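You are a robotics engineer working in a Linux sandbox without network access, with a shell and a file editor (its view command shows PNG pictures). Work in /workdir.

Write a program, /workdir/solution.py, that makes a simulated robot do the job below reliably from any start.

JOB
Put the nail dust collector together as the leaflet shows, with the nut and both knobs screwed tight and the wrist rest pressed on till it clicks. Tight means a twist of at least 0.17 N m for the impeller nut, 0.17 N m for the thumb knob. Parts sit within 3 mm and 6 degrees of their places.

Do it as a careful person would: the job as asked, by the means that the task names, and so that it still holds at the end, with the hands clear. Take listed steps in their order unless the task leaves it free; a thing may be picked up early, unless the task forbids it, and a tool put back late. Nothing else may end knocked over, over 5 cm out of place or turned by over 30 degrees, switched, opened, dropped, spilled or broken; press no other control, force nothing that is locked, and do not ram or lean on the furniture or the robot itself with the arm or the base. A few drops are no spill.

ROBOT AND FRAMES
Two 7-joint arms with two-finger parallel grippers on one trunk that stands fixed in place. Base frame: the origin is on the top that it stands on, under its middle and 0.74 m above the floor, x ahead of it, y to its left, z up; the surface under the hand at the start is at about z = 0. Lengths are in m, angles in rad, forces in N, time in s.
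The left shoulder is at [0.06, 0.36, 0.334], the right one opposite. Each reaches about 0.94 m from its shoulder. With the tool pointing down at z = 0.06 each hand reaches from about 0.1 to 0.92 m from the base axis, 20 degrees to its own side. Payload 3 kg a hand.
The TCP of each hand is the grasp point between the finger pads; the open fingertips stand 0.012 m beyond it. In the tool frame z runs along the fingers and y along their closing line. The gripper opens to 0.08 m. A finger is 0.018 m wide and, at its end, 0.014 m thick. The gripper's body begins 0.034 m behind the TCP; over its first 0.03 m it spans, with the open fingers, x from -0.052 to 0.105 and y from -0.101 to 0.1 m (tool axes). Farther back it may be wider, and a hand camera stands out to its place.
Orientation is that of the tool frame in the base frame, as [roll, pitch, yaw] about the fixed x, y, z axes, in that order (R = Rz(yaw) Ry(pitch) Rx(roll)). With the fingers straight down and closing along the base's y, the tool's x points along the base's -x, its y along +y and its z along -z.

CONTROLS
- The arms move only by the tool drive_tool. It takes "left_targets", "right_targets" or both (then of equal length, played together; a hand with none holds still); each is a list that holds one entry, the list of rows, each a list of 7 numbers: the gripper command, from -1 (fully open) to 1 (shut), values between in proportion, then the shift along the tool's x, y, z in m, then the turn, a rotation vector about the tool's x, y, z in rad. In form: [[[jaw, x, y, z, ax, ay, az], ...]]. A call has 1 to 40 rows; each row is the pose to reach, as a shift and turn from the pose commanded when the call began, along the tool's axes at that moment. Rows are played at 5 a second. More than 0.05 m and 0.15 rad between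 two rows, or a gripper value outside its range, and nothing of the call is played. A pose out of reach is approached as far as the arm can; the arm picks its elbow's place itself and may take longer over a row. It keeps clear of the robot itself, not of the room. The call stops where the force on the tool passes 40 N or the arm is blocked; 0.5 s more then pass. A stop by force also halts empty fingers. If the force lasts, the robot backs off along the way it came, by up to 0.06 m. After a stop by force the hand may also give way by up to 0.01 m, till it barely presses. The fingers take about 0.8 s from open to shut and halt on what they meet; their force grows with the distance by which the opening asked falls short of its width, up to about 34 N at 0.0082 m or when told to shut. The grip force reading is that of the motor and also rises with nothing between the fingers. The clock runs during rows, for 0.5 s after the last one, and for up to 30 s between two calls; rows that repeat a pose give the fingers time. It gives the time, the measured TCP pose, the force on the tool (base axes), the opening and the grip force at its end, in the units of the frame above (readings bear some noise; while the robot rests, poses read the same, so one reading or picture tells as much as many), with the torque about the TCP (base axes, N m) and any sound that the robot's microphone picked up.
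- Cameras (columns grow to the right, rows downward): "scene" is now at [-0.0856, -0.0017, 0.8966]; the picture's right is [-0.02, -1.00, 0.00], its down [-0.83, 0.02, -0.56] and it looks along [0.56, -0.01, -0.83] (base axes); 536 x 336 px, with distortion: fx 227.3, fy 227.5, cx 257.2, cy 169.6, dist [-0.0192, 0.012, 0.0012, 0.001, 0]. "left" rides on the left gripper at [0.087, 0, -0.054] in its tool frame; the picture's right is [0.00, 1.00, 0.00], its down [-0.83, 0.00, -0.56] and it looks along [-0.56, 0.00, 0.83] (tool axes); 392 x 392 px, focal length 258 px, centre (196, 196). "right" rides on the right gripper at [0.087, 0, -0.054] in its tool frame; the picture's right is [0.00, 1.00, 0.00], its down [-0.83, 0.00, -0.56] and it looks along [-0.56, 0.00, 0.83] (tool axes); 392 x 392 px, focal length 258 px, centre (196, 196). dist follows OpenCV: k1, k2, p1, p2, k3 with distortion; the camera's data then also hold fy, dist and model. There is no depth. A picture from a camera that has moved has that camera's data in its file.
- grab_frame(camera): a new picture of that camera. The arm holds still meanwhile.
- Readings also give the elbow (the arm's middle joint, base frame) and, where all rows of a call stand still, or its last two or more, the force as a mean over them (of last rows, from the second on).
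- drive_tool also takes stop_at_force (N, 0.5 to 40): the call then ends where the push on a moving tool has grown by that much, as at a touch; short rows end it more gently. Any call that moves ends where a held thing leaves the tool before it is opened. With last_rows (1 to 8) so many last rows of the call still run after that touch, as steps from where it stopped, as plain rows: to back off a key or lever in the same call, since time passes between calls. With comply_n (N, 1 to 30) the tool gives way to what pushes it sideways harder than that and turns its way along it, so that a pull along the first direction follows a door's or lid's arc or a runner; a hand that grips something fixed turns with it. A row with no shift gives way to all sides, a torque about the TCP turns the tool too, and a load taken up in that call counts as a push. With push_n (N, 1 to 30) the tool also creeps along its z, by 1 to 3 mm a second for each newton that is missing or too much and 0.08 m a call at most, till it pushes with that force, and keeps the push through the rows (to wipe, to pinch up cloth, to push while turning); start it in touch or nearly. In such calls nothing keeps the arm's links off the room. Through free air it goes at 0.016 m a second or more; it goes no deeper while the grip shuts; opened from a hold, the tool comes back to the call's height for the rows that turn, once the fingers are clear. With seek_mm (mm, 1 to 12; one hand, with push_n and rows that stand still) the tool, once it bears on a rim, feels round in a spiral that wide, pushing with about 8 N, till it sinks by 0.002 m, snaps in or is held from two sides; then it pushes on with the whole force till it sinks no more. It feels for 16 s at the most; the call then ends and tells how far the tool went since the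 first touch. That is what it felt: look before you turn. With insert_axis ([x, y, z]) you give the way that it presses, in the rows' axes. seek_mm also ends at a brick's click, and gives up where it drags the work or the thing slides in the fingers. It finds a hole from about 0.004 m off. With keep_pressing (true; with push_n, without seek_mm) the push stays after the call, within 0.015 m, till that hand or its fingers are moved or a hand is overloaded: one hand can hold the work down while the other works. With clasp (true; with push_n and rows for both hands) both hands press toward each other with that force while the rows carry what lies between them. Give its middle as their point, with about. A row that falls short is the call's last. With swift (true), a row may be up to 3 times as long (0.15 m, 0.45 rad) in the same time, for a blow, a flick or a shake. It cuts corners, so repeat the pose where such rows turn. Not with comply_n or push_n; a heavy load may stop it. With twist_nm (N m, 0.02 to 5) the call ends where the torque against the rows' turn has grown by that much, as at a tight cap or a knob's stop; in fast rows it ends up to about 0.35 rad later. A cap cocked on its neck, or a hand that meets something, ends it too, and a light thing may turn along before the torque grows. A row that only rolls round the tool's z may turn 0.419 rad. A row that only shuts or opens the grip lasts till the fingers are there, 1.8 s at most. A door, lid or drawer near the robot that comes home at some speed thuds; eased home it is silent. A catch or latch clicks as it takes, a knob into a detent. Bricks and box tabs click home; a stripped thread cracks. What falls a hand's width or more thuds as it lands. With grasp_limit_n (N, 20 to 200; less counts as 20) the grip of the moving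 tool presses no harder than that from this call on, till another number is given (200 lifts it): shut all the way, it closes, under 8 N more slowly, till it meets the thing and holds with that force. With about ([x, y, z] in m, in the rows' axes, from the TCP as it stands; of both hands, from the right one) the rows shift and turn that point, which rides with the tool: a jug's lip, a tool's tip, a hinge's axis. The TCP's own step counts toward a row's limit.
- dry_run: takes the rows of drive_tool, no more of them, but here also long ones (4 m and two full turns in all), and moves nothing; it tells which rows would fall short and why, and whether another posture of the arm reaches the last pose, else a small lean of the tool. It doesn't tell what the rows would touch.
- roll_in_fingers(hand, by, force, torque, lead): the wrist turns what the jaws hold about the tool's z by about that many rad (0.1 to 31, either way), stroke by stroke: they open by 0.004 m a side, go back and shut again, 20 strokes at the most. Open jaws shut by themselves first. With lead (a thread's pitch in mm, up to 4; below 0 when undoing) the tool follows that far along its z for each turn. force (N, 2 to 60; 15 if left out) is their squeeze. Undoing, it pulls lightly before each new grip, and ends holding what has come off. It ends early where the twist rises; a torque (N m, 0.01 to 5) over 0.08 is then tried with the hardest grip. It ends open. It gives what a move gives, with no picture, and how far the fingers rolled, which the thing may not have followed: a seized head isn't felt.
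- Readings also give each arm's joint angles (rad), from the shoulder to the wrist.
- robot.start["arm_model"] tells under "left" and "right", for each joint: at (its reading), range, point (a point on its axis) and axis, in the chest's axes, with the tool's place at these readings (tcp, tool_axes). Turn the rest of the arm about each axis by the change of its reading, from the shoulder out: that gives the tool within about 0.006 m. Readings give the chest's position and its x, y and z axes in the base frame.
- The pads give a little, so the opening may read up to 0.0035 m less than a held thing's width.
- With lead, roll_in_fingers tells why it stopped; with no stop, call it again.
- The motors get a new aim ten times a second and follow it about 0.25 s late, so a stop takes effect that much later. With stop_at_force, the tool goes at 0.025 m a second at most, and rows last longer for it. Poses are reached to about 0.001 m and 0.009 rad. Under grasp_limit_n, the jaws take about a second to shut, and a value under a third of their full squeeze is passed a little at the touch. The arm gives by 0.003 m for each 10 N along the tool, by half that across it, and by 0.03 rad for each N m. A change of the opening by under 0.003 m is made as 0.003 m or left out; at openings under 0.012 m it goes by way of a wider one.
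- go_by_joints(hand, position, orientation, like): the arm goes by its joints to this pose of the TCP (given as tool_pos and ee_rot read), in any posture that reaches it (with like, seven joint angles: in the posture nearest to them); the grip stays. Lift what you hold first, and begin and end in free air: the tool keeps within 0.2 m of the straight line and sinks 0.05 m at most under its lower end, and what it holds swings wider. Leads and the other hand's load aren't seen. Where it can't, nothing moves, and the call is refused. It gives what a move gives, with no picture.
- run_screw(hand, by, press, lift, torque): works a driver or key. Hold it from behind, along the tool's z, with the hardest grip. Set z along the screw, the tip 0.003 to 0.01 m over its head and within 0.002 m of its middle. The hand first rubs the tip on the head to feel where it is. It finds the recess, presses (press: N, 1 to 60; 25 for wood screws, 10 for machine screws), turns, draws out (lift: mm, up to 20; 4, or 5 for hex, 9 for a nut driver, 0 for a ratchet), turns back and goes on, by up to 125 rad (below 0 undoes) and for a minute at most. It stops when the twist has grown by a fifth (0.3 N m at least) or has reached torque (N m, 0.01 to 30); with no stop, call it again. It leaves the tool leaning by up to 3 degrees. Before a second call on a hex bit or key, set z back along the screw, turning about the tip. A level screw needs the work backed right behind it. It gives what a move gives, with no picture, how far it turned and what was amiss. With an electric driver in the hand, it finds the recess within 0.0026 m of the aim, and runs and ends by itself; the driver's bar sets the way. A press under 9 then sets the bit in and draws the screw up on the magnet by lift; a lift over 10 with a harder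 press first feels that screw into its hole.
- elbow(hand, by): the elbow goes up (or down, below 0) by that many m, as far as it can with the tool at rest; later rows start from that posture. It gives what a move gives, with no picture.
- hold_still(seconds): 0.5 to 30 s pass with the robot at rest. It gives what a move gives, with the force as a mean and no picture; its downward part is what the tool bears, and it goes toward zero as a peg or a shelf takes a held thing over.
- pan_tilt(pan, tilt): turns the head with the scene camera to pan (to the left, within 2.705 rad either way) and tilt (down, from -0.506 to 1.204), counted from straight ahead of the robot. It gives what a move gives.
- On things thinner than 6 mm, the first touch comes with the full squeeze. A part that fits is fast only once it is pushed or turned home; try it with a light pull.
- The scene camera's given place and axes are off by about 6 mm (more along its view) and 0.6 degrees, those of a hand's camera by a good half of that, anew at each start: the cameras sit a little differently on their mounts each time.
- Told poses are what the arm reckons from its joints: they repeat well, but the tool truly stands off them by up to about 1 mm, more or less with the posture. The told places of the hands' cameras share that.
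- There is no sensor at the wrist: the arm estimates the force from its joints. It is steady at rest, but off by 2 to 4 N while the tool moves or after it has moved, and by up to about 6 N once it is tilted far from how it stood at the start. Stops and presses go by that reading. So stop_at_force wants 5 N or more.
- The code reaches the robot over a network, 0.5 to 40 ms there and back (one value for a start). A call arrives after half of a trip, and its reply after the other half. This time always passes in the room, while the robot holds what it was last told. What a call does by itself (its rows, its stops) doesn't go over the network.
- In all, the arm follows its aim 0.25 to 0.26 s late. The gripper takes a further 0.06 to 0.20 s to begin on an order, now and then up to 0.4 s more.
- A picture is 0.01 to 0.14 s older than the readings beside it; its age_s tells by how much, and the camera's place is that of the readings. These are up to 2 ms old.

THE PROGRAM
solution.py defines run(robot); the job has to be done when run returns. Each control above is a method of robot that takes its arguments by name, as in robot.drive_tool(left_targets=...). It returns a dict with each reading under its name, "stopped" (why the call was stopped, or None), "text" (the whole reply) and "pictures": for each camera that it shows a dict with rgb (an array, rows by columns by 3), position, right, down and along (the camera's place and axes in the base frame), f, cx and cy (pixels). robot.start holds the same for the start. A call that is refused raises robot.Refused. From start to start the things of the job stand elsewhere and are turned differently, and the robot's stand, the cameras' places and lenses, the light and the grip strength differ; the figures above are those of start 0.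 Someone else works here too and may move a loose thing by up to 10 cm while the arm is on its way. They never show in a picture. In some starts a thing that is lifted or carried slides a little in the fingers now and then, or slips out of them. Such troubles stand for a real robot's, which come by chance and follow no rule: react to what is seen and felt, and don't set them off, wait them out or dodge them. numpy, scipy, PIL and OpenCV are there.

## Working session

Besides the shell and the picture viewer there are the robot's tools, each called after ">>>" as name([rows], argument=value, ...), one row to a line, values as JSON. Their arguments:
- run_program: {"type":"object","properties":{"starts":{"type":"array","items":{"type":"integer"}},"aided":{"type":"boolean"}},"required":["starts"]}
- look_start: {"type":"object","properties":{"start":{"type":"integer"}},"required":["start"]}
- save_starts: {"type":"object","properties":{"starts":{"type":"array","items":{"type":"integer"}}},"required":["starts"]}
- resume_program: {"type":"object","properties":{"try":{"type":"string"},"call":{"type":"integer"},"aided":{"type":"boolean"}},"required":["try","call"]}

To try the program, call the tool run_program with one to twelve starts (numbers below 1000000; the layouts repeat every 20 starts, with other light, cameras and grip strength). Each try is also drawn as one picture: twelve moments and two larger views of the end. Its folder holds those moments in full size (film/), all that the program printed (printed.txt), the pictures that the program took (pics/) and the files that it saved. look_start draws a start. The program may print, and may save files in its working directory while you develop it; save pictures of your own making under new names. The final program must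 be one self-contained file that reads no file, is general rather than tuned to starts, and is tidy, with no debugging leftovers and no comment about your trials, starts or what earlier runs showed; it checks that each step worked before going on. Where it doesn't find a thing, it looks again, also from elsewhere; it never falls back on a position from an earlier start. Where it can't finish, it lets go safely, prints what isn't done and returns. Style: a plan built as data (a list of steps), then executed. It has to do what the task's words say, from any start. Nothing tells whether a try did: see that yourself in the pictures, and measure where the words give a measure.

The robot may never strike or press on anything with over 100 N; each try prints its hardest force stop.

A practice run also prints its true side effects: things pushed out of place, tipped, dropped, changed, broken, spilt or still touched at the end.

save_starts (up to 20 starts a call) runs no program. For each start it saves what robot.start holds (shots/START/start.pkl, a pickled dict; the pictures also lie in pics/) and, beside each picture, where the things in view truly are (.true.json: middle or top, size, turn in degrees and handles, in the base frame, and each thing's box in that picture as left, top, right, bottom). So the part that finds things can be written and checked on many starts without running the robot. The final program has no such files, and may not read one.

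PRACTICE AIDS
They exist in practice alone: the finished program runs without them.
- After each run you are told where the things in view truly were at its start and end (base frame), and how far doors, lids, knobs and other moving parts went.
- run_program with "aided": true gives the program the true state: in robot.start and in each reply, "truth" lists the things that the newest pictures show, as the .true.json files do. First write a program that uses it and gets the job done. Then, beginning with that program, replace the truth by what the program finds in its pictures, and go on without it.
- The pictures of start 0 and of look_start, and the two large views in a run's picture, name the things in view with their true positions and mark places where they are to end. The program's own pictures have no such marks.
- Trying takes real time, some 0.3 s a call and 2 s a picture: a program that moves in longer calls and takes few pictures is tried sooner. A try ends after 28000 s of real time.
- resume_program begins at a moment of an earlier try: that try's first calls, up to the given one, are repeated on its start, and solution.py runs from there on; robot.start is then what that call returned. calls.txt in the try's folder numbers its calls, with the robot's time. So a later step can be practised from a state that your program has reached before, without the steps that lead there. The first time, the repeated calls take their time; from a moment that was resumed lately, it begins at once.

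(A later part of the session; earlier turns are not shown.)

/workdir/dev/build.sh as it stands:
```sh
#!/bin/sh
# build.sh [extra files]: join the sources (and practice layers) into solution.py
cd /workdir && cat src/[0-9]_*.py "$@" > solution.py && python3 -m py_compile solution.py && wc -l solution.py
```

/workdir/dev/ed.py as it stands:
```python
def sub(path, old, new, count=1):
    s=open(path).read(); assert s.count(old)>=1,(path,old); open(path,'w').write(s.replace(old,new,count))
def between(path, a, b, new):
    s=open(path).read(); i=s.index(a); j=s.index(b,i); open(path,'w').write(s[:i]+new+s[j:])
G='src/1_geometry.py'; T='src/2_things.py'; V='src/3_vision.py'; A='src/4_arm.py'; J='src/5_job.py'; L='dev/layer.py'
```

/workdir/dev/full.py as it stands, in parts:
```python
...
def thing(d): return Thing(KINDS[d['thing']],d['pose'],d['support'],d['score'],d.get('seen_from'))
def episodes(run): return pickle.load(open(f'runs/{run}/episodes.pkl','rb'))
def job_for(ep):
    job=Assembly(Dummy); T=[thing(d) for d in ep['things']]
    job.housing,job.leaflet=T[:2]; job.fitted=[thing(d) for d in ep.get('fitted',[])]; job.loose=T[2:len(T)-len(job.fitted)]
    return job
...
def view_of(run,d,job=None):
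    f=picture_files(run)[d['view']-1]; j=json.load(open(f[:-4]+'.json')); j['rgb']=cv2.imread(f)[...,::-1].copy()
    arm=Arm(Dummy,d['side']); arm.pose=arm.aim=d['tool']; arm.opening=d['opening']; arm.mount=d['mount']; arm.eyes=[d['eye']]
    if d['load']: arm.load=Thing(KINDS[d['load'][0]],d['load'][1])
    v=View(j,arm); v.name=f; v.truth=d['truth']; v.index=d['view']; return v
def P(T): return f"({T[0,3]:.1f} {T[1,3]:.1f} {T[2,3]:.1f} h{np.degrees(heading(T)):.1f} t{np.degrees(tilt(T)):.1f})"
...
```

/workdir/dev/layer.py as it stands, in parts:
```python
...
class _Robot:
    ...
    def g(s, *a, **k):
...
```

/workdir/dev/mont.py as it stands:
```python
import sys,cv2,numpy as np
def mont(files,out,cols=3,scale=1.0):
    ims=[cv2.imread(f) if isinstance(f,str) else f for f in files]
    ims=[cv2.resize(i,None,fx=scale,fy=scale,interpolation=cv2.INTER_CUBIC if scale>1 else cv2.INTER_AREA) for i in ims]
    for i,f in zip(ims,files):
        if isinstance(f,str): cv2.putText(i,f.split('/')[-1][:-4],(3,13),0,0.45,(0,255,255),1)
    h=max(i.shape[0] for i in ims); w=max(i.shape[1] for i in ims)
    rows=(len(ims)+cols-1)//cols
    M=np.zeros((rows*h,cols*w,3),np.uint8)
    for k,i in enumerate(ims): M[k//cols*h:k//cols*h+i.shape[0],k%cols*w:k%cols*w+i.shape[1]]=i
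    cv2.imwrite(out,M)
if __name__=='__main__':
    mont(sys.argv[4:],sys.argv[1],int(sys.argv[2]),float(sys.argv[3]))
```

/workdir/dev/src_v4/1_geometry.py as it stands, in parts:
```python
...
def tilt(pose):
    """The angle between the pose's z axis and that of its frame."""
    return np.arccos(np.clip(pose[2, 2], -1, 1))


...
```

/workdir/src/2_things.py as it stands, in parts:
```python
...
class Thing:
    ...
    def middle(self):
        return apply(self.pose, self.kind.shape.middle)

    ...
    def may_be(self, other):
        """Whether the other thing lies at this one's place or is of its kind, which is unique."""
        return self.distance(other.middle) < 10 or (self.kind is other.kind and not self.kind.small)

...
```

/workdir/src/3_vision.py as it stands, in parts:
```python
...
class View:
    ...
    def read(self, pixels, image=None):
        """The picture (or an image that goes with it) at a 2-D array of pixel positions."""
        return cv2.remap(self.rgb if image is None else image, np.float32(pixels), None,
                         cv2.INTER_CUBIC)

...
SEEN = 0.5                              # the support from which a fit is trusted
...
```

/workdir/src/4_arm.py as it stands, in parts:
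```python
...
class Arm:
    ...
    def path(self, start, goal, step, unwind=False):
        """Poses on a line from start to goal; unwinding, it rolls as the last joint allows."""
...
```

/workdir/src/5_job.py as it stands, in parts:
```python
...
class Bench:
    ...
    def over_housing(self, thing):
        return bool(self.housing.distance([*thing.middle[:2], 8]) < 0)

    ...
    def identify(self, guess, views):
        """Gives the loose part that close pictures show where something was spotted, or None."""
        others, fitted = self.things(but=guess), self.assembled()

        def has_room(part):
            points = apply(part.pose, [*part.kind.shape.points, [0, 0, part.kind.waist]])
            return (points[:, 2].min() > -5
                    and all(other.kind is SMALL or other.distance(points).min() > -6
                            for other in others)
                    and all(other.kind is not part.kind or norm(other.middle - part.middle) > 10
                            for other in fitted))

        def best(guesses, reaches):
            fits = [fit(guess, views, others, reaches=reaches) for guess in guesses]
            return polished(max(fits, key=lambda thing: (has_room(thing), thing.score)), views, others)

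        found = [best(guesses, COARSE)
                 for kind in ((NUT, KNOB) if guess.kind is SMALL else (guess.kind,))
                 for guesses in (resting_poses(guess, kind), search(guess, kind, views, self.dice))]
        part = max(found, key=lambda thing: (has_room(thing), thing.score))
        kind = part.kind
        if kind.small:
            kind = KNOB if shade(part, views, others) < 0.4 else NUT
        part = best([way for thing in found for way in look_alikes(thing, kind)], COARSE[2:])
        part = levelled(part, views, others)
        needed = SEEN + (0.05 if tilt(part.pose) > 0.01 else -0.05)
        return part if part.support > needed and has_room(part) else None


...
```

```bash
cd /workdir && export OMP_NUM_THREADS=1 && cat > dev/e10.py <<'EOF'
exec(open('dev/full.py').read())
import os
# list the identify episodes for small guesses over the housing
out=[]
for run in sorted(os.listdir('runs')):
    if not os.path.exists(f'runs/{run}/episodes.pkl') or run<'026': continue
    try: eps=episodes(run)
    except Exception: continue
    for e in eps:
        if e['name']!='identify' or e['args'][0]['thing']!='nut or knob': continue
        job=job_for(e); g=thing(e['args'][0])
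        if not job.over_housing(g): continue
        tr={(t['name'],*np.round(1000*np.array(t['centre'])),t['tilt']) for d in e['args'][1] for t in d['truth'] or [] if ('nut' in t['name'] or 'knob' in t['name']) and norm(1000*np.array(t['centre'])[:2]-g.middle[:2])<30}
        r=e.get('result')
        print(run,e['call'],np.round(g.middle),'->',r and (r['thing'],round(r['support'],2),P(r['pose'])),tr)
EOF
python3 dev/e10.py | sed 's/np.float64//g'
```

```text
028_start24 688 [581. -29.  75.] -> ('nut', (0.55), '(579.7 -27.7 60.0 h87.2 t0.0)') {('impeller nut', (580.0), (-28.0), (68.0), 0)}
028_start24 774 [571. -35.  65.] -> None {('impeller nut', (577.0), (-29.0), (68.0), 0)}
028_start24 784 [589. -19.  65.] -> None {('impeller nut', (577.0), (-29.0), (68.0), 0)}
028_start24 867 [578. -25.  65.] -> ('nut', (0.55), '(577.3 -28.2 59.8 h1.5 t0.0)') {('impeller nut', (577.0), (-29.0), (68.0), 0)}
028_start24 1609 [ 569. -103.   75.] -> ('knob', (0.71), '(569.5 -102.5 60.0 h-31.8 t0.0)') {('thumb knob', (569.0), (-103.0), (74.0), 0)}
028_start24 1694 [567. -96.  65.] -> ('knob', (0.67), '(565.7 -95.7 59.8 h-0.1 t0.0)') {('thumb knob', (566.0), (-96.0), (74.0), 0)}
028_start28 379 [498. -55.  75.] -> ('nut', (0.59), '(496.8 -55.3 60.8 h86.9 t0.0)') {('impeller nut', (497.0), (-56.0), (68.0), 0)}
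028_start28 554 [501. -51.  65.] -> ('nut', (0.55), '(495.2 -56.5 61.0 h-0.1 t0.0)') {('impeller nut', (496.0), (-58.0), (68.0), 0)}
028_start28 615 [494. -53.  65.] -> ('nut', (0.6), '(493.9 -56.5 61.0 h0.2 t0.0)') {('impeller nut', (495.0), (-57.0), (68.0), 0)}
028_start28 713 [492. -52.  65.] -> ('nut', (0.59), '(492.3 -56.3 60.7 h0.5 t0.0)') {('impeller nut', (493.0), (-57.0), (68.0), 0)}
028_start30 359 [523.  19.  75.] -> ('nut', (0.6), '(522.9 19.3 59.6 h62.7 t0.0)') {('impeller nut', (523.0), (20.0), (68.0), 0)}
028_start30 413 [508.  25.  65.] -> ('nut', (0.62), '(507.8 23.0 59.6 h-0.0 t0.0)') {('impeller nut', (508.0), (23.0), (68.0), 0)}
028_start30 467 [501.  26.  65.] -> ('nut', (0.65), '(500.4 24.8 59.7 h-0.4 t0.0)') {('impeller nut', (501.0), (25.0), (68.0), 0)}
028_start31 414 [445.   5.  65.] -> None set()
028_start31 506 [455. -60.  65.] -> ('nut', (0.62), '(456.9 -60.4 59.7 h-0.0 t0.0)') {('impeller nut', (457.0), (-61.0), (68.0), 0)}
028_start31 561 [441. -25.  65.] -> None {('impeller nut', (455.0), (-6.0), (37.0), 86)}
028_start31 602 [444.  31.  65.] -> None set()
028_start31 653 [466. -19.  65.] -> ('nut', (0.67), '(458.3 -13.5 36.8 h27.0 t86.4)') {('impeller nut', (455.0), (-6.0), (37.0), 86)}
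028_start31 727 [524.  84.  75.] -> ('nut', (0.58), '(524.7 84.3 59.7 h58.3 t0.0)') {('impeller nut', (525.0), (84.0), (68.0), 0)}
028_start31 785 [512.  79.  65.] -> ('nut', (0.63), '(512.1 72.3 59.5 h0.1 t0.0)') {('impeller nut', (512.0), (73.0), (68.0), 0)}
028_start31 1571 [527.  35.  65.] -> ('knob', (0.75), '(542.7 33.2 72.2 h-3.5 t90.1)') {('thumb knob', (529.0), (34.0), (72.0), 90)}
028_start31 1754 [531.  10.  75.] -> ('knob', (0.7), '(531.9 8.7 59.8 h-150.4 t0.0)') {('thumb knob', (532.0), (9.0), (74.0), 0)}
028_start33 484 [ 460. -243.   65.] -> ('nut', (0.57), '(461.1 -245.1 59.6 h1.6 t0.0)') {('impeller nut', (462.0), (-245.0), (68.0), 0)}
028_start33 543 [ 461. -233.   65.] -> ('nut', (0.6), '(461.6 -237.8 60.0 h0.5 t0.0)') {('impeller nut', (462.0), (-238.0), (68.0), 0)}
028_start33 601 [ 462. -228.   65.] -> ('nut', (0.6), '(463.6 -222.2 59.8 h-0.0 t0.0)') {('impeller nut', (464.0), (-222.0), (68.0), 0)}
028_start33 1387 [ 567. -221.   75.] -> ('knob', (0.66), '(564.2 -218.5 59.7 h-36.7 t0.0)') {('thumb knob', (565.0), (-219.0), (74.0), 0)}
028_start33 1448 [ 558. -216.   65.] -> ('knob', (0.63), '(556.3 -206.3 59.4 h-0.1 t0.0)') {('thumb knob', (557.0), (-206.0), (74.0), 0)}
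028_start34 521 [609. -75.  75.] -> ('nut', (0.61), '(610.0 -74.8 59.9 h54.5 t0.0)') {('impeller nut', (610.0), (-74.0), (68.0), 0)}
028_start34 609 [609. -74.  65.] -> ('nut', (0.64), '(606.6 -74.3 59.5 h0.0 t0.0)') {('impeller nut', (607.0), (-74.0), (68.0), 0)}
028_start34 1172 [610. -75.  75.] -> ('knob', (0.71), '(609.9 -75.7 59.9 h-21.0 t0.0)') {('thumb knob', (610.0), (-75.0), (74.0), 0)}
028_start34 1356 [610.   2.  75.] -> ('knob', (0.67), '(611.0 3.3 59.3 h69.4 t0.0)') {('thumb knob', (611.0), (3.0), (74.0), 0)}
028_start34 1441 [555.  14.  65.] -> ('knob', (0.58), '(552.5 10.7 59.9 h-0.0 t0.0)') {('thumb knob', (552.0), (11.0), (74.0), 0)}
028_start34 1480 [610. -73.  75.] -> ('knob', (0.73), '(610.3 -74.5 59.9 h-23.1 t0.0)') {('thumb knob', (610.0), (-74.0), (74.0), 0)}
028_start34 1563 [600. -61.  65.] -> ('knob', (0.68), '(594.9 -59.3 59.9 h1.0 t0.0)') {('thumb knob', (595.0), (-58.0), (74.0), 0)}
028_start34 1591 [609. -75.  75.] -> ('knob', (0.74), '(610.0 -74.3 59.8 h159.1 t0.0)') {('thumb knob', (610.0), (-73.0), (74.0), 0)}
028_start35 455 [ 599. -174.   75.] -> None {('impeller nut', (600.0), (-173.0), (68.0), 0)}
028_start35 639 [ 515. -162.   65.] -> ('knob', (0.7), '(505.2 -157.7 8.6 h0.9 t0.0)') set()
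028_start35 727 [ 503. -160.   65.] -> None set()
028_start35 738 [ 555. -124.   65.] -> None set()
028_start35 748 [516. -90.  65.] -> None set()
028_start35 841 [ 583. -168.   65.] -> ('nut', (0.53), '(583.8 -170.3 60.2 h-0.1 t0.0)') {('impeller nut', (584.0), (-170.0), (68.0), 0)}
028_start35 1614 [ 500. -206.   65.] -> None set()
028_start35 1709 [ 600. -173.   75.] -> ('knob', (0.67), '(597.8 -171.8 60.2 h-37.4 t0.0)') {('thumb knob', (598.0), (-172.0), (74.0), 0)}
028_start36 458 [619.  49.  75.] -> ('nut', (0.6), '(620.5 49.8 60.0 h-98.0 t0.0)') {('impeller nut', (621.0), (50.0), (68.0), 0)}
028_start36 543 [619.  60.  65.] -> None {('impeller nut', (619.0), (50.0), (68.0), 0)}
028_start36 682 [535.  46.  65.] -> None set()
028_start36 693 [533.  22.  65.] -> None set()
028_start36 759 [624.  48.  65.] -> ('nut', (0.53), '(619.2 49.7 60.0 h0.1 t0.0)') {('impeller nut', (619.0), (50.0), (68.0), 0)}
028_start36 814 [601.  58.  65.] -> ('nut', (0.63), '(600.7 48.4 59.8 h-0.0 t0.0)') {('impeller nut', (601.0), (48.0), (68.0), 0)}
028_start36 1746 [519. 121.  65.] -> None set()
028_start36 1756 [519.  87.  65.] -> ('knob', (0.66), '(523.3 68.9 84.2 h3.6 t82.3)') {('thumb knob', (522.0), (83.0), (85.0), 82)}
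028_start36 1787 [620.  49.  75.] -> ('knob', (0.67), '(620.3 48.8 60.0 h38.7 t0.0)') {('thumb knob', (620.0), (49.0), (74.0), 0)}
028_start38 431 [ 495. -181.   65.] -> ('nut', (0.57), '(494.4 -183.0 60.4 h-1.3 t0.0)') {('impeller nut', (494.0), (-184.0), (68.0), 0)}
028_start38 486 [ 496. -180.   65.] -> ('nut', (0.59), '(494.7 -181.4 60.3 h0.0 t0.0)') {('impeller nut', (494.0), (-182.0), (68.0), 0)}
028_start38 541 [ 494. -180.   65.] -> ('nut', (0.6), '(492.1 -177.4 60.5 h-0.0 t0.0)') {('impeller nut', (492.0), (-179.0), (68.0), 0)}
028_start38 1121 [434. -50.  65.] -> None set()
028_start38 1160 [ 536. -188.   75.] -> ('knob', (0.69), '(535.9 -187.6 60.4 h-50.1 t0.0)') {('thumb knob', (536.0), (-188.0), (74.0), 0)}
028_start38 1248 [489. -30.  65.] -> None set()
028_start38 1258 [417. -51.  65.] -> None set()
028_start38 1278 [408. -24.  65.] -> None set()
028_start38 1329 [444. -21.  65.] -> None set()
028_start38 1339 [513. -55.  65.] -> None set()
028_start38 1349 [ 450. -105.   65.] -> None set()
028_start38 1451 [ 417. -156.   65.] -> None set()
028_start38 1464 [465. -31.  65.] -> None set()
028_start39 377 [523. -33.  75.] -> ('nut', (0.54), '(522.8 -32.6 59.8 h-103.4 t0.0)') {('impeller nut', (523.0), (-33.0), (68.0), 0)}
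028_start39 463 [503. -24.  65.] -> ('nut', (0.53), '(503.4 -27.1 60.1 h-0.0 t0.0)') {('impeller nut', (504.0), (-27.0), (68.0), 0)}
028_start39 550 [501. -24.  65.] -> ('nut', (0.54), '(501.3 -25.9 60.0 h0.4 t0.0)') {('impeller nut', (502.0), (-26.0), (68.0), 0)}
028_start39 637 [496. -27.  65.] -> ('nut', (0.57), '(492.9 -27.1 59.7 h-0.0 t0.0)') {('impeller nut', (493.0), (-27.0), (68.0), 0)}
028_start39 1269 [523. -32.  75.] -> ('knob', (0.69), '(523.4 -32.7 59.8 h-30.4 t0.0)') {('thumb knob', (524.0), (-33.0), (74.0), 0)}
028_start39 1325 [511. -14.  65.] -> ('knob', (0.59), '(510.9 -15.8 59.8 h-0.2 t0.0)') {('thumb knob', (511.0), (-16.0), (74.0), 0)}
028_start39 1380 [509. -12.  65.] -> ('knob', (0.59), '(509.9 -15.4 60.0 h-0.0 t0.0)') {('thumb knob', (510.0), (-16.0), (74.0), 0)}
029_start45 198 [550. -81.  75.] -> ('nut', (0.64), '(548.3 -80.4 59.8 h-114.3 t0.0)') {('impeller nut', (549.0), (-81.0), (68.0), 0)}
029_start45 586 [549. -81.  75.] -> ('knob', (0.72), '(547.2 -79.9 59.9 h166.0 t0.0)') {('thumb knob', (548.0), (-81.0), (74.0), 0)}
029_start48 234 [498. -56.  75.] -> ('nut', (0.61), '(499.3 -54.9 59.7 h28.7 t0.0)') {('impeller nut', (499.0), (-55.0), (68.0), 0)}
029_start48 508 [497. -56.  75.] -> ('knob', (0.65), '(498.7 -57.4 59.9 h26.3 t0.0)') {('thumb knob', (498.0), (-57.0), (74.0), 0)}
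029_start52 457 [517. -72.  75.] -> ('knob', (0.7), '(517.4 -72.4 59.7 h-54.7 t0.0)') {('thumb knob', (518.0), (-72.0), (74.0), 0)}
029_start59 195 [522. -33.  75.] -> ('nut', (0.57), '(522.6 -34.0 60.1 h-58.2 t0.0)') {('impeller nut', (523.0), (-34.0), (68.0), 0)}
029_start59 468 [521. -33.  75.] -> ('knob', (0.7), '(520.4 -32.3 60.0 h-113.1 t0.0)') {('thumb knob', (521.0), (-32.0), (74.0), 0)}
029_start59 569 [442.  71.  65.] -> None {('thumb knob', (447.0), (64.0), (77.0), 0)}
029_start59 589 [413. -92.  65.] -> None set()
029_start59 674 [ 496. -104.   75.] -> ('knob', (0.7), '(496.8 -103.4 59.9 h7.6 t0.0)') {('thumb knob', (497.0), (-103.0), (74.0), 0)}
032_start61 444 [599. -85.  75.] -> ('nut', (0.59), '(599.0 -84.8 59.8 h111.2 t0.0)') {('impeller nut', (599.0), (-85.0), (68.0), 0)}
032_start61 501 [590. -89.  65.] -> ('nut', (0.57), '(589.4 -85.3 59.9 h17.2 t0.0)') {('impeller nut', (589.0), (-85.0), (68.0), 0)}
032_start61 556 [590. -87.  65.] -> ('nut', (0.55), '(588.0 -85.1 60.0 h-167.5 t0.0)') {('impeller nut', (588.0), (-85.0), (68.0), 0)}
032_start61 1175 [555. -72.  45.] -> ('knob', (0.67), '(558.4 -103.8 74.5 h-0.0 t0.0)') set()
032_start61 1270 [531. -64.  45.] -> None {('thumb knob', (529.0), (-57.0), (89.0), 0)}
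032_start61 1315 [466. -73.  45.] -> None set()
032_start61 1326 [501. -41.  65.] -> None set()
032_start62 501 [627. -50.  75.] -> ('nut', (0.63), '(626.3 -52.5 60.3 h95.9 t0.0)') {('impeller nut', (626.0), (-52.0), (68.0), 0)}
032_start62 557 [623. -52.  65.] -> ('nut', (0.6), '(619.9 -52.7 60.0 h-0.0 t0.0)') {('impeller nut', (620.0), (-53.0), (68.0), 0)}
032_start62 613 [618. -52.  65.] -> ('nut', (0.57), '(615.2 -53.3 60.1 h-0.0 t0.0)') {('impeller nut', (615.0), (-53.0), (68.0), 0)}
032_start62 1251 [475. -12.  65.] -> ('knob', (0.7), '(497.5 -29.8 87.4 h25.5 t89.2)') {('thumb knob', (487.0), (-21.0), (87.0), 90)}
032_start62 1280 [ 627. -126.   75.] -> ('knob', (0.71), '(626.3 -124.9 60.1 h127.5 t0.0)') {('thumb knob', (626.0), (-125.0), (74.0), 0)}
032_start62 1367 [613. -79.  65.] -> ('knob', (0.74), '(603.0 -84.9 73.4 h33.0 t90.5)') {('thumb knob', (614.0), (-77.0), (73.0), 90)}
032_start62 1464 [627. -51.  75.] -> ('knob', (0.72), '(627.1 -49.0 60.2 h-2.8 t0.0)') {('thumb knob', (627.0), (-49.0), (74.0), 0)}
032_start62 1519 [628. -47.  65.] -> ('knob', (0.73), '(623.4 -47.5 60.3 h-91.2 t0.0)') {('thumb knob', (624.0), (-47.0), (74.0), 0)}
032_start63 491 [ 493. -111.   65.] -> None set()
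032_start63 578 [ 460. -118.   65.] -> None set()
032_start63 588 [ 473. -151.   65.] -> None set()
032_start63 628 [ 566. -117.   65.] -> None set()
032_start63 638 [578. -88.  65.] -> None set()
032_start63 648 [ 422. -189.   65.] -> None set()
032_start63 658 [ 404. -222.   65.] -> None set()
032_start63 668 [ 471. -177.   65.] -> None set()
032_start63 749 [419. -72.  65.] -> None set()
032_start63 834 [ 508. -203.   65.] -> None set()
032_start63 845 [484. -77.  65.] -> None set()
032_start63 1403 [ 563. -161.   75.] -> ('knob', (0.7), '(563.5 -159.9 59.9 h-86.9 t0.0)') {('thumb knob', (563.0), (-160.0), (74.0), 0)}
032_start63 1461 [ 554. -153.   65.] -> ('knob', (0.66), '(551.1 -148.7 60.1 h-167.6 t0.0)') {('thumb knob', (551.0), (-149.0), (74.0), 0)}
032_start63 1683 [ 548. -235.   75.] -> ('knob', (0.67), '(549.7 -234.8 59.7 h100.8 t0.0)') {('thumb knob', (549.0), (-235.0), (74.0), 0)}
032_start65 312 [550. -81.  75.] -> ('nut', (0.6), '(549.0 -80.7 59.6 h117.6 t0.0)') {('impeller nut', (550.0), (-81.0), (68.0), 0)}
032_start65 400 [485. -79.  45.] -> ('nut', (0.65), '(491.0 -73.1 36.2 h-177.4 t84.4)') {('impeller nut', (485.0), (-75.0), (37.0), 86)}
032_start65 473 [488. -86.  45.] -> ('nut', (0.62), '(490.9 -73.2 35.2 h74.3 t88.9)') {('impeller nut', (485.0), (-75.0), (37.0), 86)}
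032_start65 1215 [ 573. -134.   75.] -> ('knob', (0.69), '(572.5 -134.8 59.6 h-130.5 t0.0)') {('thumb knob', (573.0), (-135.0), (74.0), 0)}
032_start65 1270 [ 569. -127.   65.] -> ('knob', (0.7), '(566.3 -124.5 59.7 h158.8 t0.0)') {('thumb knob', (567.0), (-124.0), (74.0), 0)}
032_start65 1326 [ 564. -118.   65.] -> ('knob', (0.64), '(561.2 -115.0 59.6 h-134.1 t0.0)') {('thumb knob', (562.0), (-115.0), (74.0), 0)}
032_start65 1354 [ 573. -134.   75.] -> ('knob', (0.72), '(571.8 -133.5 59.7 h0.8 t0.0)') {('thumb knob', (573.0), (-134.0), (74.0), 0)}
032_start66 453 [ 631. -158.   75.] -> None {('impeller nut', (632.0), (-158.0), (68.0), 0)}
032_start66 649 [ 546. -154.   65.] -> None set()
032_start66 734 [ 525. -154.   65.] -> None set()
032_start66 744 [ 582. -122.   65.] -> None set()
032_start66 754 [476. -83.  65.] -> None set()
032_start66 808 [ 534. -140.   65.] -> None set()
032_start66 820 [ 636. -114.   65.] -> None set()
032_start66 830 [ 637. -206.   65.] -> None set()
032_start66 840 [639. -86.  65.] -> None set()
032_start66 882 [ 541. -119.   65.] -> None set()
032_start66 892 [ 480. -237.   65.] -> None set()
032_start66 902 [ 525. -206.   65.] -> None set()
032_start66 984 [ 491. -117.   65.] -> None set()
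032_start66 995 [534. -89.  65.] -> None set()
032_start66 1792 [513. -80.  65.] -> None set()
032_start66 1802 [ 537. -188.   65.] -> None set()
032_start67 307 [ 589. -116.   75.] -> ('nut', (0.56), '(589.4 -115.1 60.1 h146.1 t0.0)') {('impeller nut', (590.0), (-115.0), (68.0), 0)}
032_start67 362 [ 563. -109.   65.] -> ('nut', (0.66), '(564.9 -113.1 59.9 h0.0 t0.0)') {('impeller nut', (565.0), (-114.0), (68.0), 0)}
032_start67 417 [ 522. -114.   65.] -> None set()
032_start67 427 [498. -80.  45.] -> None set()
032_start67 448 [ 497. -106.   65.] -> None set()
032_start67 458 [ 502. -129.   65.] -> None set()
032_start67 478 [ 528. -143.   65.] -> None set()
032_start67 519 [ 558. -120.   65.] -> ('nut', (0.62), '(558.5 -114.0 60.1 h-2.1 t0.0)') {('impeller nut', (559.0), (-114.0), (68.0), 0)}
032_start67 606 [ 520. -118.   45.] -> ('nut', (0.71), '(521.3 -117.9 40.5 h57.7 t177.1)') {('impeller nut', (521.0), (-118.0), (33.0), 180)}
032_start67 678 [ 519. -117.   45.] -> ('nut', (0.71), '(521.1 -117.8 40.4 h55.3 t177.3)') {('impeller nut', (521.0), (-118.0), (33.0), 180)}
032_start67 1424 [ 589. -115.   75.] -> ('knob', (0.72), '(589.7 -115.3 60.1 h86.0 t0.0)') {('thumb knob', (590.0), (-116.0), (74.0), 0)}
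032_start67 1512 [ 590. -116.   65.] -> ('knob', (0.73), '(585.1 -111.0 60.2 h-90.1 t0.0)') {('thumb knob', (585.0), (-112.0), (74.0), 0)}
032_start67 1567 [ 587. -114.   65.] -> ('knob', (0.68), '(583.0 -109.2 60.1 h0.1 t0.0)') {('thumb knob', (583.0), (-110.0), (74.0), 0)}
032_start69 1138 [574.  -3.  75.] -> ('knob', (0.71), '(573.9 -4.5 59.9 h22.4 t0.0)') {('thumb knob', (574.0), (-4.0), (74.0), 0)}
032_start69 1410 [577. -79.  75.] -> ('knob', (0.64), '(576.4 -78.8 59.8 h5.8 t0.0)') {('thumb knob', (576.0), (-79.0), (74.0), 0)}
032_start69 1489 [535. -19.  65.] -> ('knob', (0.61), '(534.4 -24.0 74.9 h55.2 t0.0)') {('thumb knob', (535.0), (-23.0), (89.0), 0)}
032_start73 426 [ 567. -145.   75.] -> ('nut', (0.49), '(566.6 -144.6 60.7 h157.4 t0.0)') {('impeller nut', (566.0), (-145.0), (68.0), 0)}
032_start73 482 [ 565. -144.   65.] -> ('nut', (0.48), '(564.6 -144.2 60.4 h0.0 t0.0)') {('impeller nut', (564.0), (-145.0), (68.0), 0)}
032_start73 568 [ 563. -146.   65.] -> ('nut', (0.5), '(560.1 -145.5 60.6 h176.7 t0.0)') {('impeller nut', (560.0), (-146.0), (68.0), 0)}
032_start73 1358 [ 467. -121.   45.] -> None set()
032_start73 1371 [ 469. -158.   45.] -> None {('thumb knob', (478.0), (-154.0), (104.0), 0)}
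032_start73 1469 [ 567. -144.   75.] -> ('knob', (0.66), '(576.5 -140.9 72.4 h95.4 t89.2)') {('thumb knob', (563.0), (-142.0), (72.0), 90)}
032_start73 1502 [ 569. -220.   75.] -> ('knob', (0.64), '(568.7 -220.6 60.0 h13.3 t0.0)') {('thumb knob', (568.0), (-221.0), (74.0), 0)}
032_start73 1598 [ 518. -135.   45.] -> None {('thumb knob', (526.0), (-161.0), (90.0), 22)}
032_start73 1608 [ 522. -142.   65.] -> None set()
032_start73 1622 [ 523. -160.   45.] -> None set()
032_start73 1647 [487. -75.  65.] -> None set()
032_start73 1729 [ 484. -238.   65.] -> None set()
032_start73 1840 [440. -77.  65.] -> None set()
032_start73 1850 [ 416. -111.   65.] -> None set()
032_start73 1860 [ 565. -169.   65.] -> ('knob', (0.65), '(566.3 -153.8 72.3 h75.9 t89.8)') {('thumb knob', (568.0), (-168.0), (72.0), 90)}
032_start73 1964 [548. -72.  75.] -> ('knob', (0.62), '(549.3 -72.3 60.2 h83.3 t0.0)') {('thumb knob', (549.0), (-73.0), (74.0), 0)}
032_start73 2029 [ 430. -106.   65.] -> None set()
032_start73 2039 [ 476. -111.   45.] -> None set()
032_start73 2241 [ 566. -145.   75.] -> ('knob', (0.67), '(567.4 -144.4 60.1 h-1.6 t0.0)') {('thumb knob', (567.0), (-145.0), (74.0), 0)}
032_start77 349 [532.   8.  75.] -> ('nut', (0.6), '(531.8 8.0 59.8 h-90.7 t0.0)') {('impeller nut', (533.0), (8.0), (68.0), 0)}
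032_start77 404 [527.   9.  65.] -> ('nut', (0.62), '(527.4 8.5 59.6 h0.0 t0.0)') {('impeller nut', (528.0), (8.0), (68.0), 0)}
032_start77 459 [520.  14.  65.] -> ('nut', (0.62), '(520.5 13.0 59.6 h131.8 t0.0)') {('impeller nut', (521.0), (13.0), (68.0), 0)}
032_start77 544 [503.  14.  65.] -> ('nut', (0.67), '(502.4 13.1 59.6 h-0.0 t0.0)') {('impeller nut', (503.0), (13.0), (68.0), 0)}
032_start77 1165 [531.   9.  75.] -> ('knob', (0.73), '(530.9 10.5 60.2 h113.1 t0.0)') {('thumb knob', (532.0), (11.0), (74.0), 0)}
032_start77 1221 [489.  63.  65.] -> None set()
032_start77 1319 [439.  86.  65.] -> ('knob', (0.57), '(465.8 61.0 77.8 h-130.1 t56.0)') set()
032_start77 1369 [438.  90.  65.] -> None set()
```

```bash
cd /workdir && export OMP_NUM_THREADS=1 && cat > dev/e11.py <<'EOF'
exec(open('dev/full.py').read())
import os
half=int(sys.argv[1]); k=0
_lev=levelled; last={}
def levelled(t,v,o):
    r=_lev(t,v,o); last['p']=r; return r
for run in sorted(os.listdir('runs')):
    if not os.path.exists(f'runs/{run}/episodes.pkl') or run<'028': continue
    eps=episodes(run)
    for e in eps:
        if e['name']!='identify' or e['args'][0]['thing']!='nut or knob' or e.get('result'): continue
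        job=job_for(e); g=thing(e['args'][0])
        if not job.over_housing(g): continue
        k+=1
        if k%2!=half: continue
        tr={(t['name'],*np.round(1000*np.array(t['centre'])).tolist(),t['tilt']) for d in e['args'][1] for t in d['truth'] or [] if ('nut' in t['name'] or 'knob' in t['name']) and norm(1000*np.array(t['centre'])[:2]-g.middle[:2])<30}
        V=[view_of(run,d) for d in e['args'][1]]
        r=job.identify(g,V); p=last['p']
        print(run,e['call'],'OK' if r else '--',p.kind.name,round(p.support,2),P(p.pose),tr or '',flush=True)
EOF
(python3 dev/e11.py 0 > /tmp/a0.txt 2>&1 &) ; timeout 560 python3 dev/e11.py 1 > /tmp/a1.txt 2>&1; sleep 5; sort /tmp/a0.txt /tmp/a1.txt
```

```text
028_start24 774 OK nut 0.53 (577.3 -28.1 59.6 h4.0 t0.0) {('impeller nut', 577.0, -29.0, 68.0, 0)}
028_start24 784 -- nut 0.41 (575.8 -28.2 70.1 h175.7 t51.0) {('impeller nut', 577.0, -29.0, 68.0, 0)}
028_start31 414 -- knob 0.36 (429.0 5.0 48.8 h-3.5 t52.3) 
028_start31 561 -- knob 0.5 (423.6 -10.2 8.3 h3.5 t37.3) {('impeller nut', 455.0, -6.0, 37.0, 86)}
028_start31 602 -- knob 0.41 (443.9 15.4 53.6 h-147.5 t159.0) 
028_start35 1614 -- knob 0.33 (504.0 -198.6 72.9 h-0.6 t16.8) 
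028_start35 455 OK nut 0.48 (599.1 -173.1 60.3 h11.8 t0.0) {('impeller nut', 600.0, -173.0, 68.0, 0)}
028_start35 727 -- nut 0.37 (497.4 -158.1 64.5 h-4.1 t50.6) 
028_start35 738 -- knob 0.35 (533.1 -135.0 60.1 h-162.0 t51.3) 
028_start35 748 -- nut 0.31 (516.2 -108.6 86.3 h-8.1 t42.4) 
028_start36 1746 -- nut 0.36 (519.2 116.1 60.8 h0.4 t23.9) 
028_start36 543 OK nut 0.61 (619.2 49.7 60.0 h87.9 t0.0) {('impeller nut', 619.0, 50.0, 68.0, 0)}
028_start36 682 -- knob 0.34 (534.8 46.6 50.4 h-79.8 t143.2) 
028_start36 693 -- knob 0.34 (535.3 30.5 50.9 h-41.4 t145.3) 
028_start38 1121 -- nut 0.34 (442.8 -52.6 74.8 h0.7 t15.3) 
028_start38 1248 -- knob 0.34 (475.8 -43.3 72.0 h71.2 t51.4) 
028_start38 1258 -- knob 0.21 (422.9 -50.4 76.2 h-0.0 t0.0) 
028_start38 1278 -- nut 0.37 (420.7 -26.5 74.0 h-62.5 t48.6) 
028_start38 1329 -- nut 0.38 (443.5 -13.8 51.8 h85.2 t92.0) 
028_start38 1339 -- knob 0.23 (517.8 -64.1 72.0 h0.0 t0.0) 
028_start38 1349 -- nut 0.44 (473.0 -76.5 98.1 h120.2 t34.4) 
028_start38 1451 -- knob 0.45 (409.7 -156.2 77.1 h0.7 t47.3) 
028_start38 1464 -- nut 0.38 (464.6 -13.5 70.2 h-168.2 t100.6) 
029_start59 569 -- knob 0.46 (446.1 63.8 103.9 h-48.3 t178.2) {('thumb knob', 447.0, 64.0, 77.0, 0)}
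029_start59 589 -- nut 0.39 (423.1 -104.3 77.6 h54.6 t96.5) 
032_start61 1270 -- knob 0.51 (513.2 -86.5 78.9 h-9.9 t65.5) {('thumb knob', 529.0, -57.0, 89.0, 0)}
032_start61 1315 -- knob 0.38 (488.9 -100.4 87.1 h-106.5 t102.8) 
032_start61 1326 -- knob 0.48 (512.8 -41.8 74.4 h71.4 t50.5) 
032_start63 491 -- nut 0.35 (474.6 -153.9 3.1 h0.2 t16.8) 
032_start63 578 -- nut 0.39 (463.9 -74.2 128.1 h60.5 t153.2) 
032_start63 588 -- nut 0.39 (485.1 -142.4 9.2 h-10.7 t90.1) 
032_start63 628 -- nut 0.3 (569.0 -152.4 113.4 h87.8 t110.4) 
032_start63 638 -- knob 0.28 (586.4 -76.8 7.0 h1.1 t23.5) 
032_start63 648 -- nut 0.36 (414.1 -174.4 86.4 h109.2 t130.1) 
032_start63 658 -- nut 0.37 (407.7 -215.3 83.6 h-155.8 t53.5) 
032_start63 668 -- knob 0.33 (464.9 -159.9 6.2 h0.5 t13.3) 
032_start63 749 -- nut 0.34 (431.7 -66.3 86.0 h31.0 t49.0) 
032_start63 834 -- nut 0.33 (494.5 -195.6 73.0 h5.0 t51.6) 
032_start63 845 -- nut 0.47 (486.5 -64.5 46.3 h131.7 t88.5) 
032_start66 1792 -- nut 0.34 (511.1 -96.6 72.2 h118.8 t51.0) 
032_start66 1802 -- knob 0.0 (520.4 -177.9 29.6 h105.7 t72.6) 
032_start66 453 OK nut 0.46 (631.0 -158.4 60.5 h106.1 t0.0) {('impeller nut', 632.0, -158.0, 68.0, 0)}
032_start66 649 -- knob 0.33 (557.3 -158.6 1.1 h-1.6 t57.6) 
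032_start66 734 -- nut 0.31 (533.2 -153.4 -0.8 h-2.8 t15.1) 
032_start66 744 -- nut 0.38 (589.4 -117.2 66.9 h-178.5 t123.4) 
032_start66 754 -- knob 0.38 (488.2 -101.8 99.9 h153.2 t41.8) 
032_start66 808 -- knob 0.27 (532.6 -149.7 1.4 h0.2 t0.0) 
032_start66 820 -- nut 0.24 (635.9 -111.0 64.8 h-100.9 t70.1) 
032_start66 830 -- nut 0.25 (642.6 -205.4 75.9 h-118.7 t59.2) 
032_start66 840 -- nut 0.29 (649.9 -55.0 15.0 h0.0 t0.0) 
032_start66 882 -- nut 0.26 (535.7 -157.4 8.2 h-1.9 t33.1) 
032_start66 892 -- nut 0.35 (506.0 -224.2 88.0 h-27.1 t54.1) 
032_start66 902 -- knob 0.38 (523.9 -216.5 78.7 h-54.7 t44.0) 
032_start66 984 -- nut 0.44 (493.5 -129.6 71.4 h-21.5 t54.4) 
032_start66 995 -- nut 0.23 (522.5 -89.6 57.5 h-0.7 t17.6) 
032_start67 417 -- knob 0.46 (494.2 -107.0 42.7 h-160.4 t53.9) 
032_start67 427 -- knob 0.41 (513.4 -94.3 41.4 h143.7 t83.9) 
032_start67 448 -- knob 0.42 (508.7 -106.1 55.9 h-179.5 t46.0) 
032_start67 458 -- knob 0.41 (499.2 -119.9 48.9 h-7.0 t140.6) 
032_start67 478 -- knob 0.44 (513.9 -126.3 42.3 h-81.3 t47.1) 
032_start73 1358 -- nut 0.0 (465.0 -113.9 18.0 h0.0 t0.0) 
032_start73 1371 -- nut 0.0 (465.5 -165.3 2.0 h0.0 t0.0) {('thumb knob', 478.0, -154.0, 104.0, 0)}
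032_start73 1598 -- knob 0.28 (523.8 -157.9 75.9 h0.2 t12.1) {('thumb knob', 526.0, -161.0, 90.0, 22)}
032_start73 1608 -- knob 0.25 (526.0 -154.7 73.9 h0.1 t0.0) 
032_start73 1622 -- nut 0.0 (529.8 -160.1 42.0 h180.0 t90.0) 
032_start73 1647 -- knob 0.35 (488.0 -95.0 59.3 h-2.2 t54.1) 
032_start73 1729 -- nut 0.46 (493.0 -244.7 57.9 h-136.2 t111.6) 
032_start73 1840 -- nut 0.36 (462.4 -64.8 71.6 h-103.8 t99.3) 
032_start73 1850 -- nut 0.23 (420.3 -112.2 75.0 h0.0 t0.0) 
032_start73 2029 -- knob 0.41 (429.4 -113.9 81.7 h4.2 t45.3) 
032_start73 2039 -- nut 0.0 (476.4 -113.4 34.0 h0.0 t0.0) 
032_start77 1221 -- knob 0.48 (505.2 52.7 91.0 h-22.9 t46.8) 
032_start77 1369 -- nut 0.34 (442.0 102.8 72.3 h0.1 t0.0) 
```

```bash
cd /workdir && export OMP_NUM_THREADS=1 && sed -e "s/if not job.over_housing(g): continue/if job.over_housing(g) and g.kind is SMALL: continue/" -e "s/ or e\['args'\]\[0\]\['thing'\]!='nut or knob'//" -e "s/('nut' in t\['name'\] or 'knob' in t\['name'\]) and //" dev/e11.py > dev/e12.py && (timeout 570 python3 dev/e12.py 0 > /tmp/a0.txt 2>&1 &) ; timeout 560 python3 dev/e12.py 1 > /tmp/a1.txt 2>&1; sleep 10; sort /tmp/a0.txt /tmp/a1.txt | grep " t0.0)" | cut -c1-200; cat /tmp/a0.txt /tmp/a1.txt | wc -l
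```

```text
028_start31 394 -- knob 0.28 (425.5 -91.3 10.1 h-0.2 t0.0) 
028_start31 571 -- nut 0.34 (625.1 -352.6 91.6 h-0.0 t0.0) 
028_start35 596 -- nut 0.28 (439.2 283.9 92.0 h-0.1 t0.0) 
028_start36 588 -- knob 0.16 (589.1 -54.9 16.6 h0.0 t0.0) 
028_start36 661 -- knob 0.23 (555.5 -62.8 23.9 h0.0 t0.0) 
028_start36 716 -- nut 0.14 (485.4 -151.4 86.4 h-0.1 t0.0) 
029_start53 375 OK grille 0.73 (601.7 153.3 5.5 h-98.1 t0.0) {('top grille', 602.0, 154.0, 21.0, 0)}
029_start56 863 OK wrist rest 0.79 (614.9 -143.0 5.9 h-150.9 t0.0) {('wrist rest', 615.0, -142.0, 17.0, 0)}
032_start62 1101 -- grille 0.33 (527.4 -59.1 82.1 h95.9 t0.0) {('pleated filter', 534.0, -61.0, 69.0, 0), ('fan impeller', 533.0, -60.0, 26.0, 0), ('collector housing', 556.0, -58.0, 38.0, 0)}
032_start66 1646 -- knob 0.35 (514.2 -266.0 6.8 h-0.3 t0.0) {('thumb knob', 518.0, -270.0, 14.0, 0)}
032_start66 724 -- nut 0.18 (469.4 8.7 87.7 h0.1 t0.0) 
032_start73 1249 -- knob 0.27 (653.1 -301.6 0.3 h0.0 t0.0) {('thumb knob', 652.0, -302.0, 14.0, 0)}
97
```

```bash
cd /workdir && export OMP_NUM_THREADS=1 && cat > dev/e13.py <<'EOF'
exec(open('dev/full.py').read())
ims=[]
for run,call in (('032_start66',1646),('032_start73',1249)):
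    e=[e for e in episodes(run) if e['name']=='identify' and e['call']==call][0]
    V=[view_of(run,d) for d in e['args'][1]]
    for v in V:
        ims.append(v.rgb.clip(0,255).astype(np.uint8)[...,::-1]); print(run,[(t['centre']) for t in v.truth if 'knob' in t['name']])
cv2.imwrite('/tmp/m.png',np.vstack([np.hstack(ims[:3]),np.hstack(ims[3:])]))
EOF
python3 dev/e13.py
```

```text
032_start66 [[0.568, -0.481, 0.02], [0.518, -0.27, 0.014]]
032_start66 [[0.568, -0.481, 0.02], [0.518, -0.27, 0.014]]
032_start66 [[0.568, -0.481, 0.02], [0.518, -0.27, 0.014]]
032_start73 [[0.556, -0.539, 0.014], [0.652, -0.302, 0.014]]
032_start73 [[0.556, -0.539, 0.014], [0.696, -0.355, 0.014]]
032_start73 [[0.556, -0.539, 0.014], [0.696, -0.355, 0.014]]
```

View /tmp/m.png

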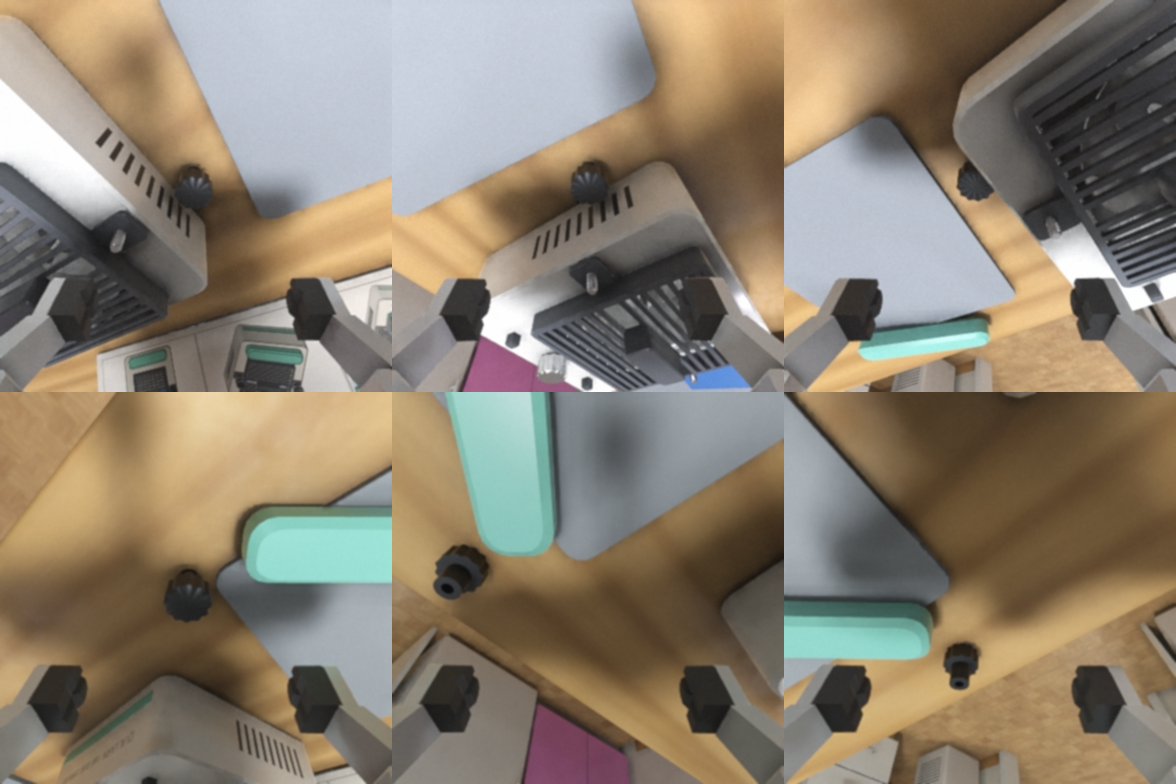

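```bash
cd /workdir && cat > /tmp/ed1.py <<'EOF'
exec(open('dev/ed.py').read())
sub(J,"needed = SEEN + (0.05 if tilt(part.pose) > 0.01 else -0.05)","needed = SEEN * (1.1 if tilt(part.pose) > 0.01 else 0.8)")
sub(T,'''"""Whether the other thing lies at this one's place or is of its kind, which is unique."""''','''"""Whether the two may be the same: at one place, or of a kind that there is one of."""''')
EOF
python3 /tmp/ed1.py && grep -h "look_at_seat nut\|> look_at_seat nut" runs/029_*/log.txt runs/032_*/log.txt | cut -c1-120; grep -h "fit \[[0-9]*\] nut" runs/029_*/log.txt runs/032_*/log.txt | grep -o "sup[0-9.]*" | sort | head -5;  dev/build.sh dev/layer.py
```

```text
[ 213  446.5]  -> look_at_seat nut(486.8 -23.8 35.6 h87.7 t0.0) mid[486.8 -23.8  42.8] sup0.55 sc72.72
[ 239  490.2]  -> look_at_seat nut(455.5 -77.3 35.6 h87.6 t0.0) mid[455.5 -77.3  42.8] sup0.71 sc131.10
[ 275  548.0]  -> look_at_seat nut(404.8 -76.0 35.8 h101.8 t0.0) mid[404.8 -76.   43. ] sup0.59 sc85.52
[ 239  503.2]  -> look_at_seat nut(430.9 38.2 35.7 h78.3 t0.0) mid[430.9  38.2  42.9] sup0.63 sc101.71
[ 209  466.3]  -> look_at_seat nut(437.5 10.1 36.0 h89.8 t0.0) mid[437.5  10.1  43.2] sup0.62 sc99.67
[ 208  442.2]  -> look_at_seat nut(432.7 4.1 35.6 h89.0 t0.0) mid[432.7   4.1  42.8] sup0.60 sc91.09
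[ 211  455.5]  -> look_at_seat nut(471.7 -158.1 35.9 h97.7 t0.0) mid[ 471.7 -158.1   43.1] sup0.66 sc111.23
[ 213  452.4]  -> look_at_seat nut(514.7 -64.8 35.6 h84.4 t0.0) mid[514.7 -64.8  42.8] sup0.65 sc110.49
[ 211  439.6]  -> look_at_seat nut(504.9 -159.9 35.7 h81.6 t0.0) mid[ 504.9 -159.9   42.9] sup0.67 sc115.52
[ 252  513.6]  -> look_at_seat nut(526.9 37.6 35.9 h96.9 t0.0) mid[526.9  37.6  43.1] sup0.62 sc98.03
[ 209  452.1]  -> look_at_seat nut(456.7 -106.4 35.6 h84.9 t0.0) mid[ 456.7 -106.4   42.8] sup0.68 sc118.40
[ 236  486.2]  -> look_at_seat nut(429.8 -11.6 35.6 h76.9 t0.0) mid[429.8 -11.6  42.8] sup0.66 sc112.77
sup0.45
sup0.49
sup0.50
sup0.51
sup0.51
1749 solution.py
```

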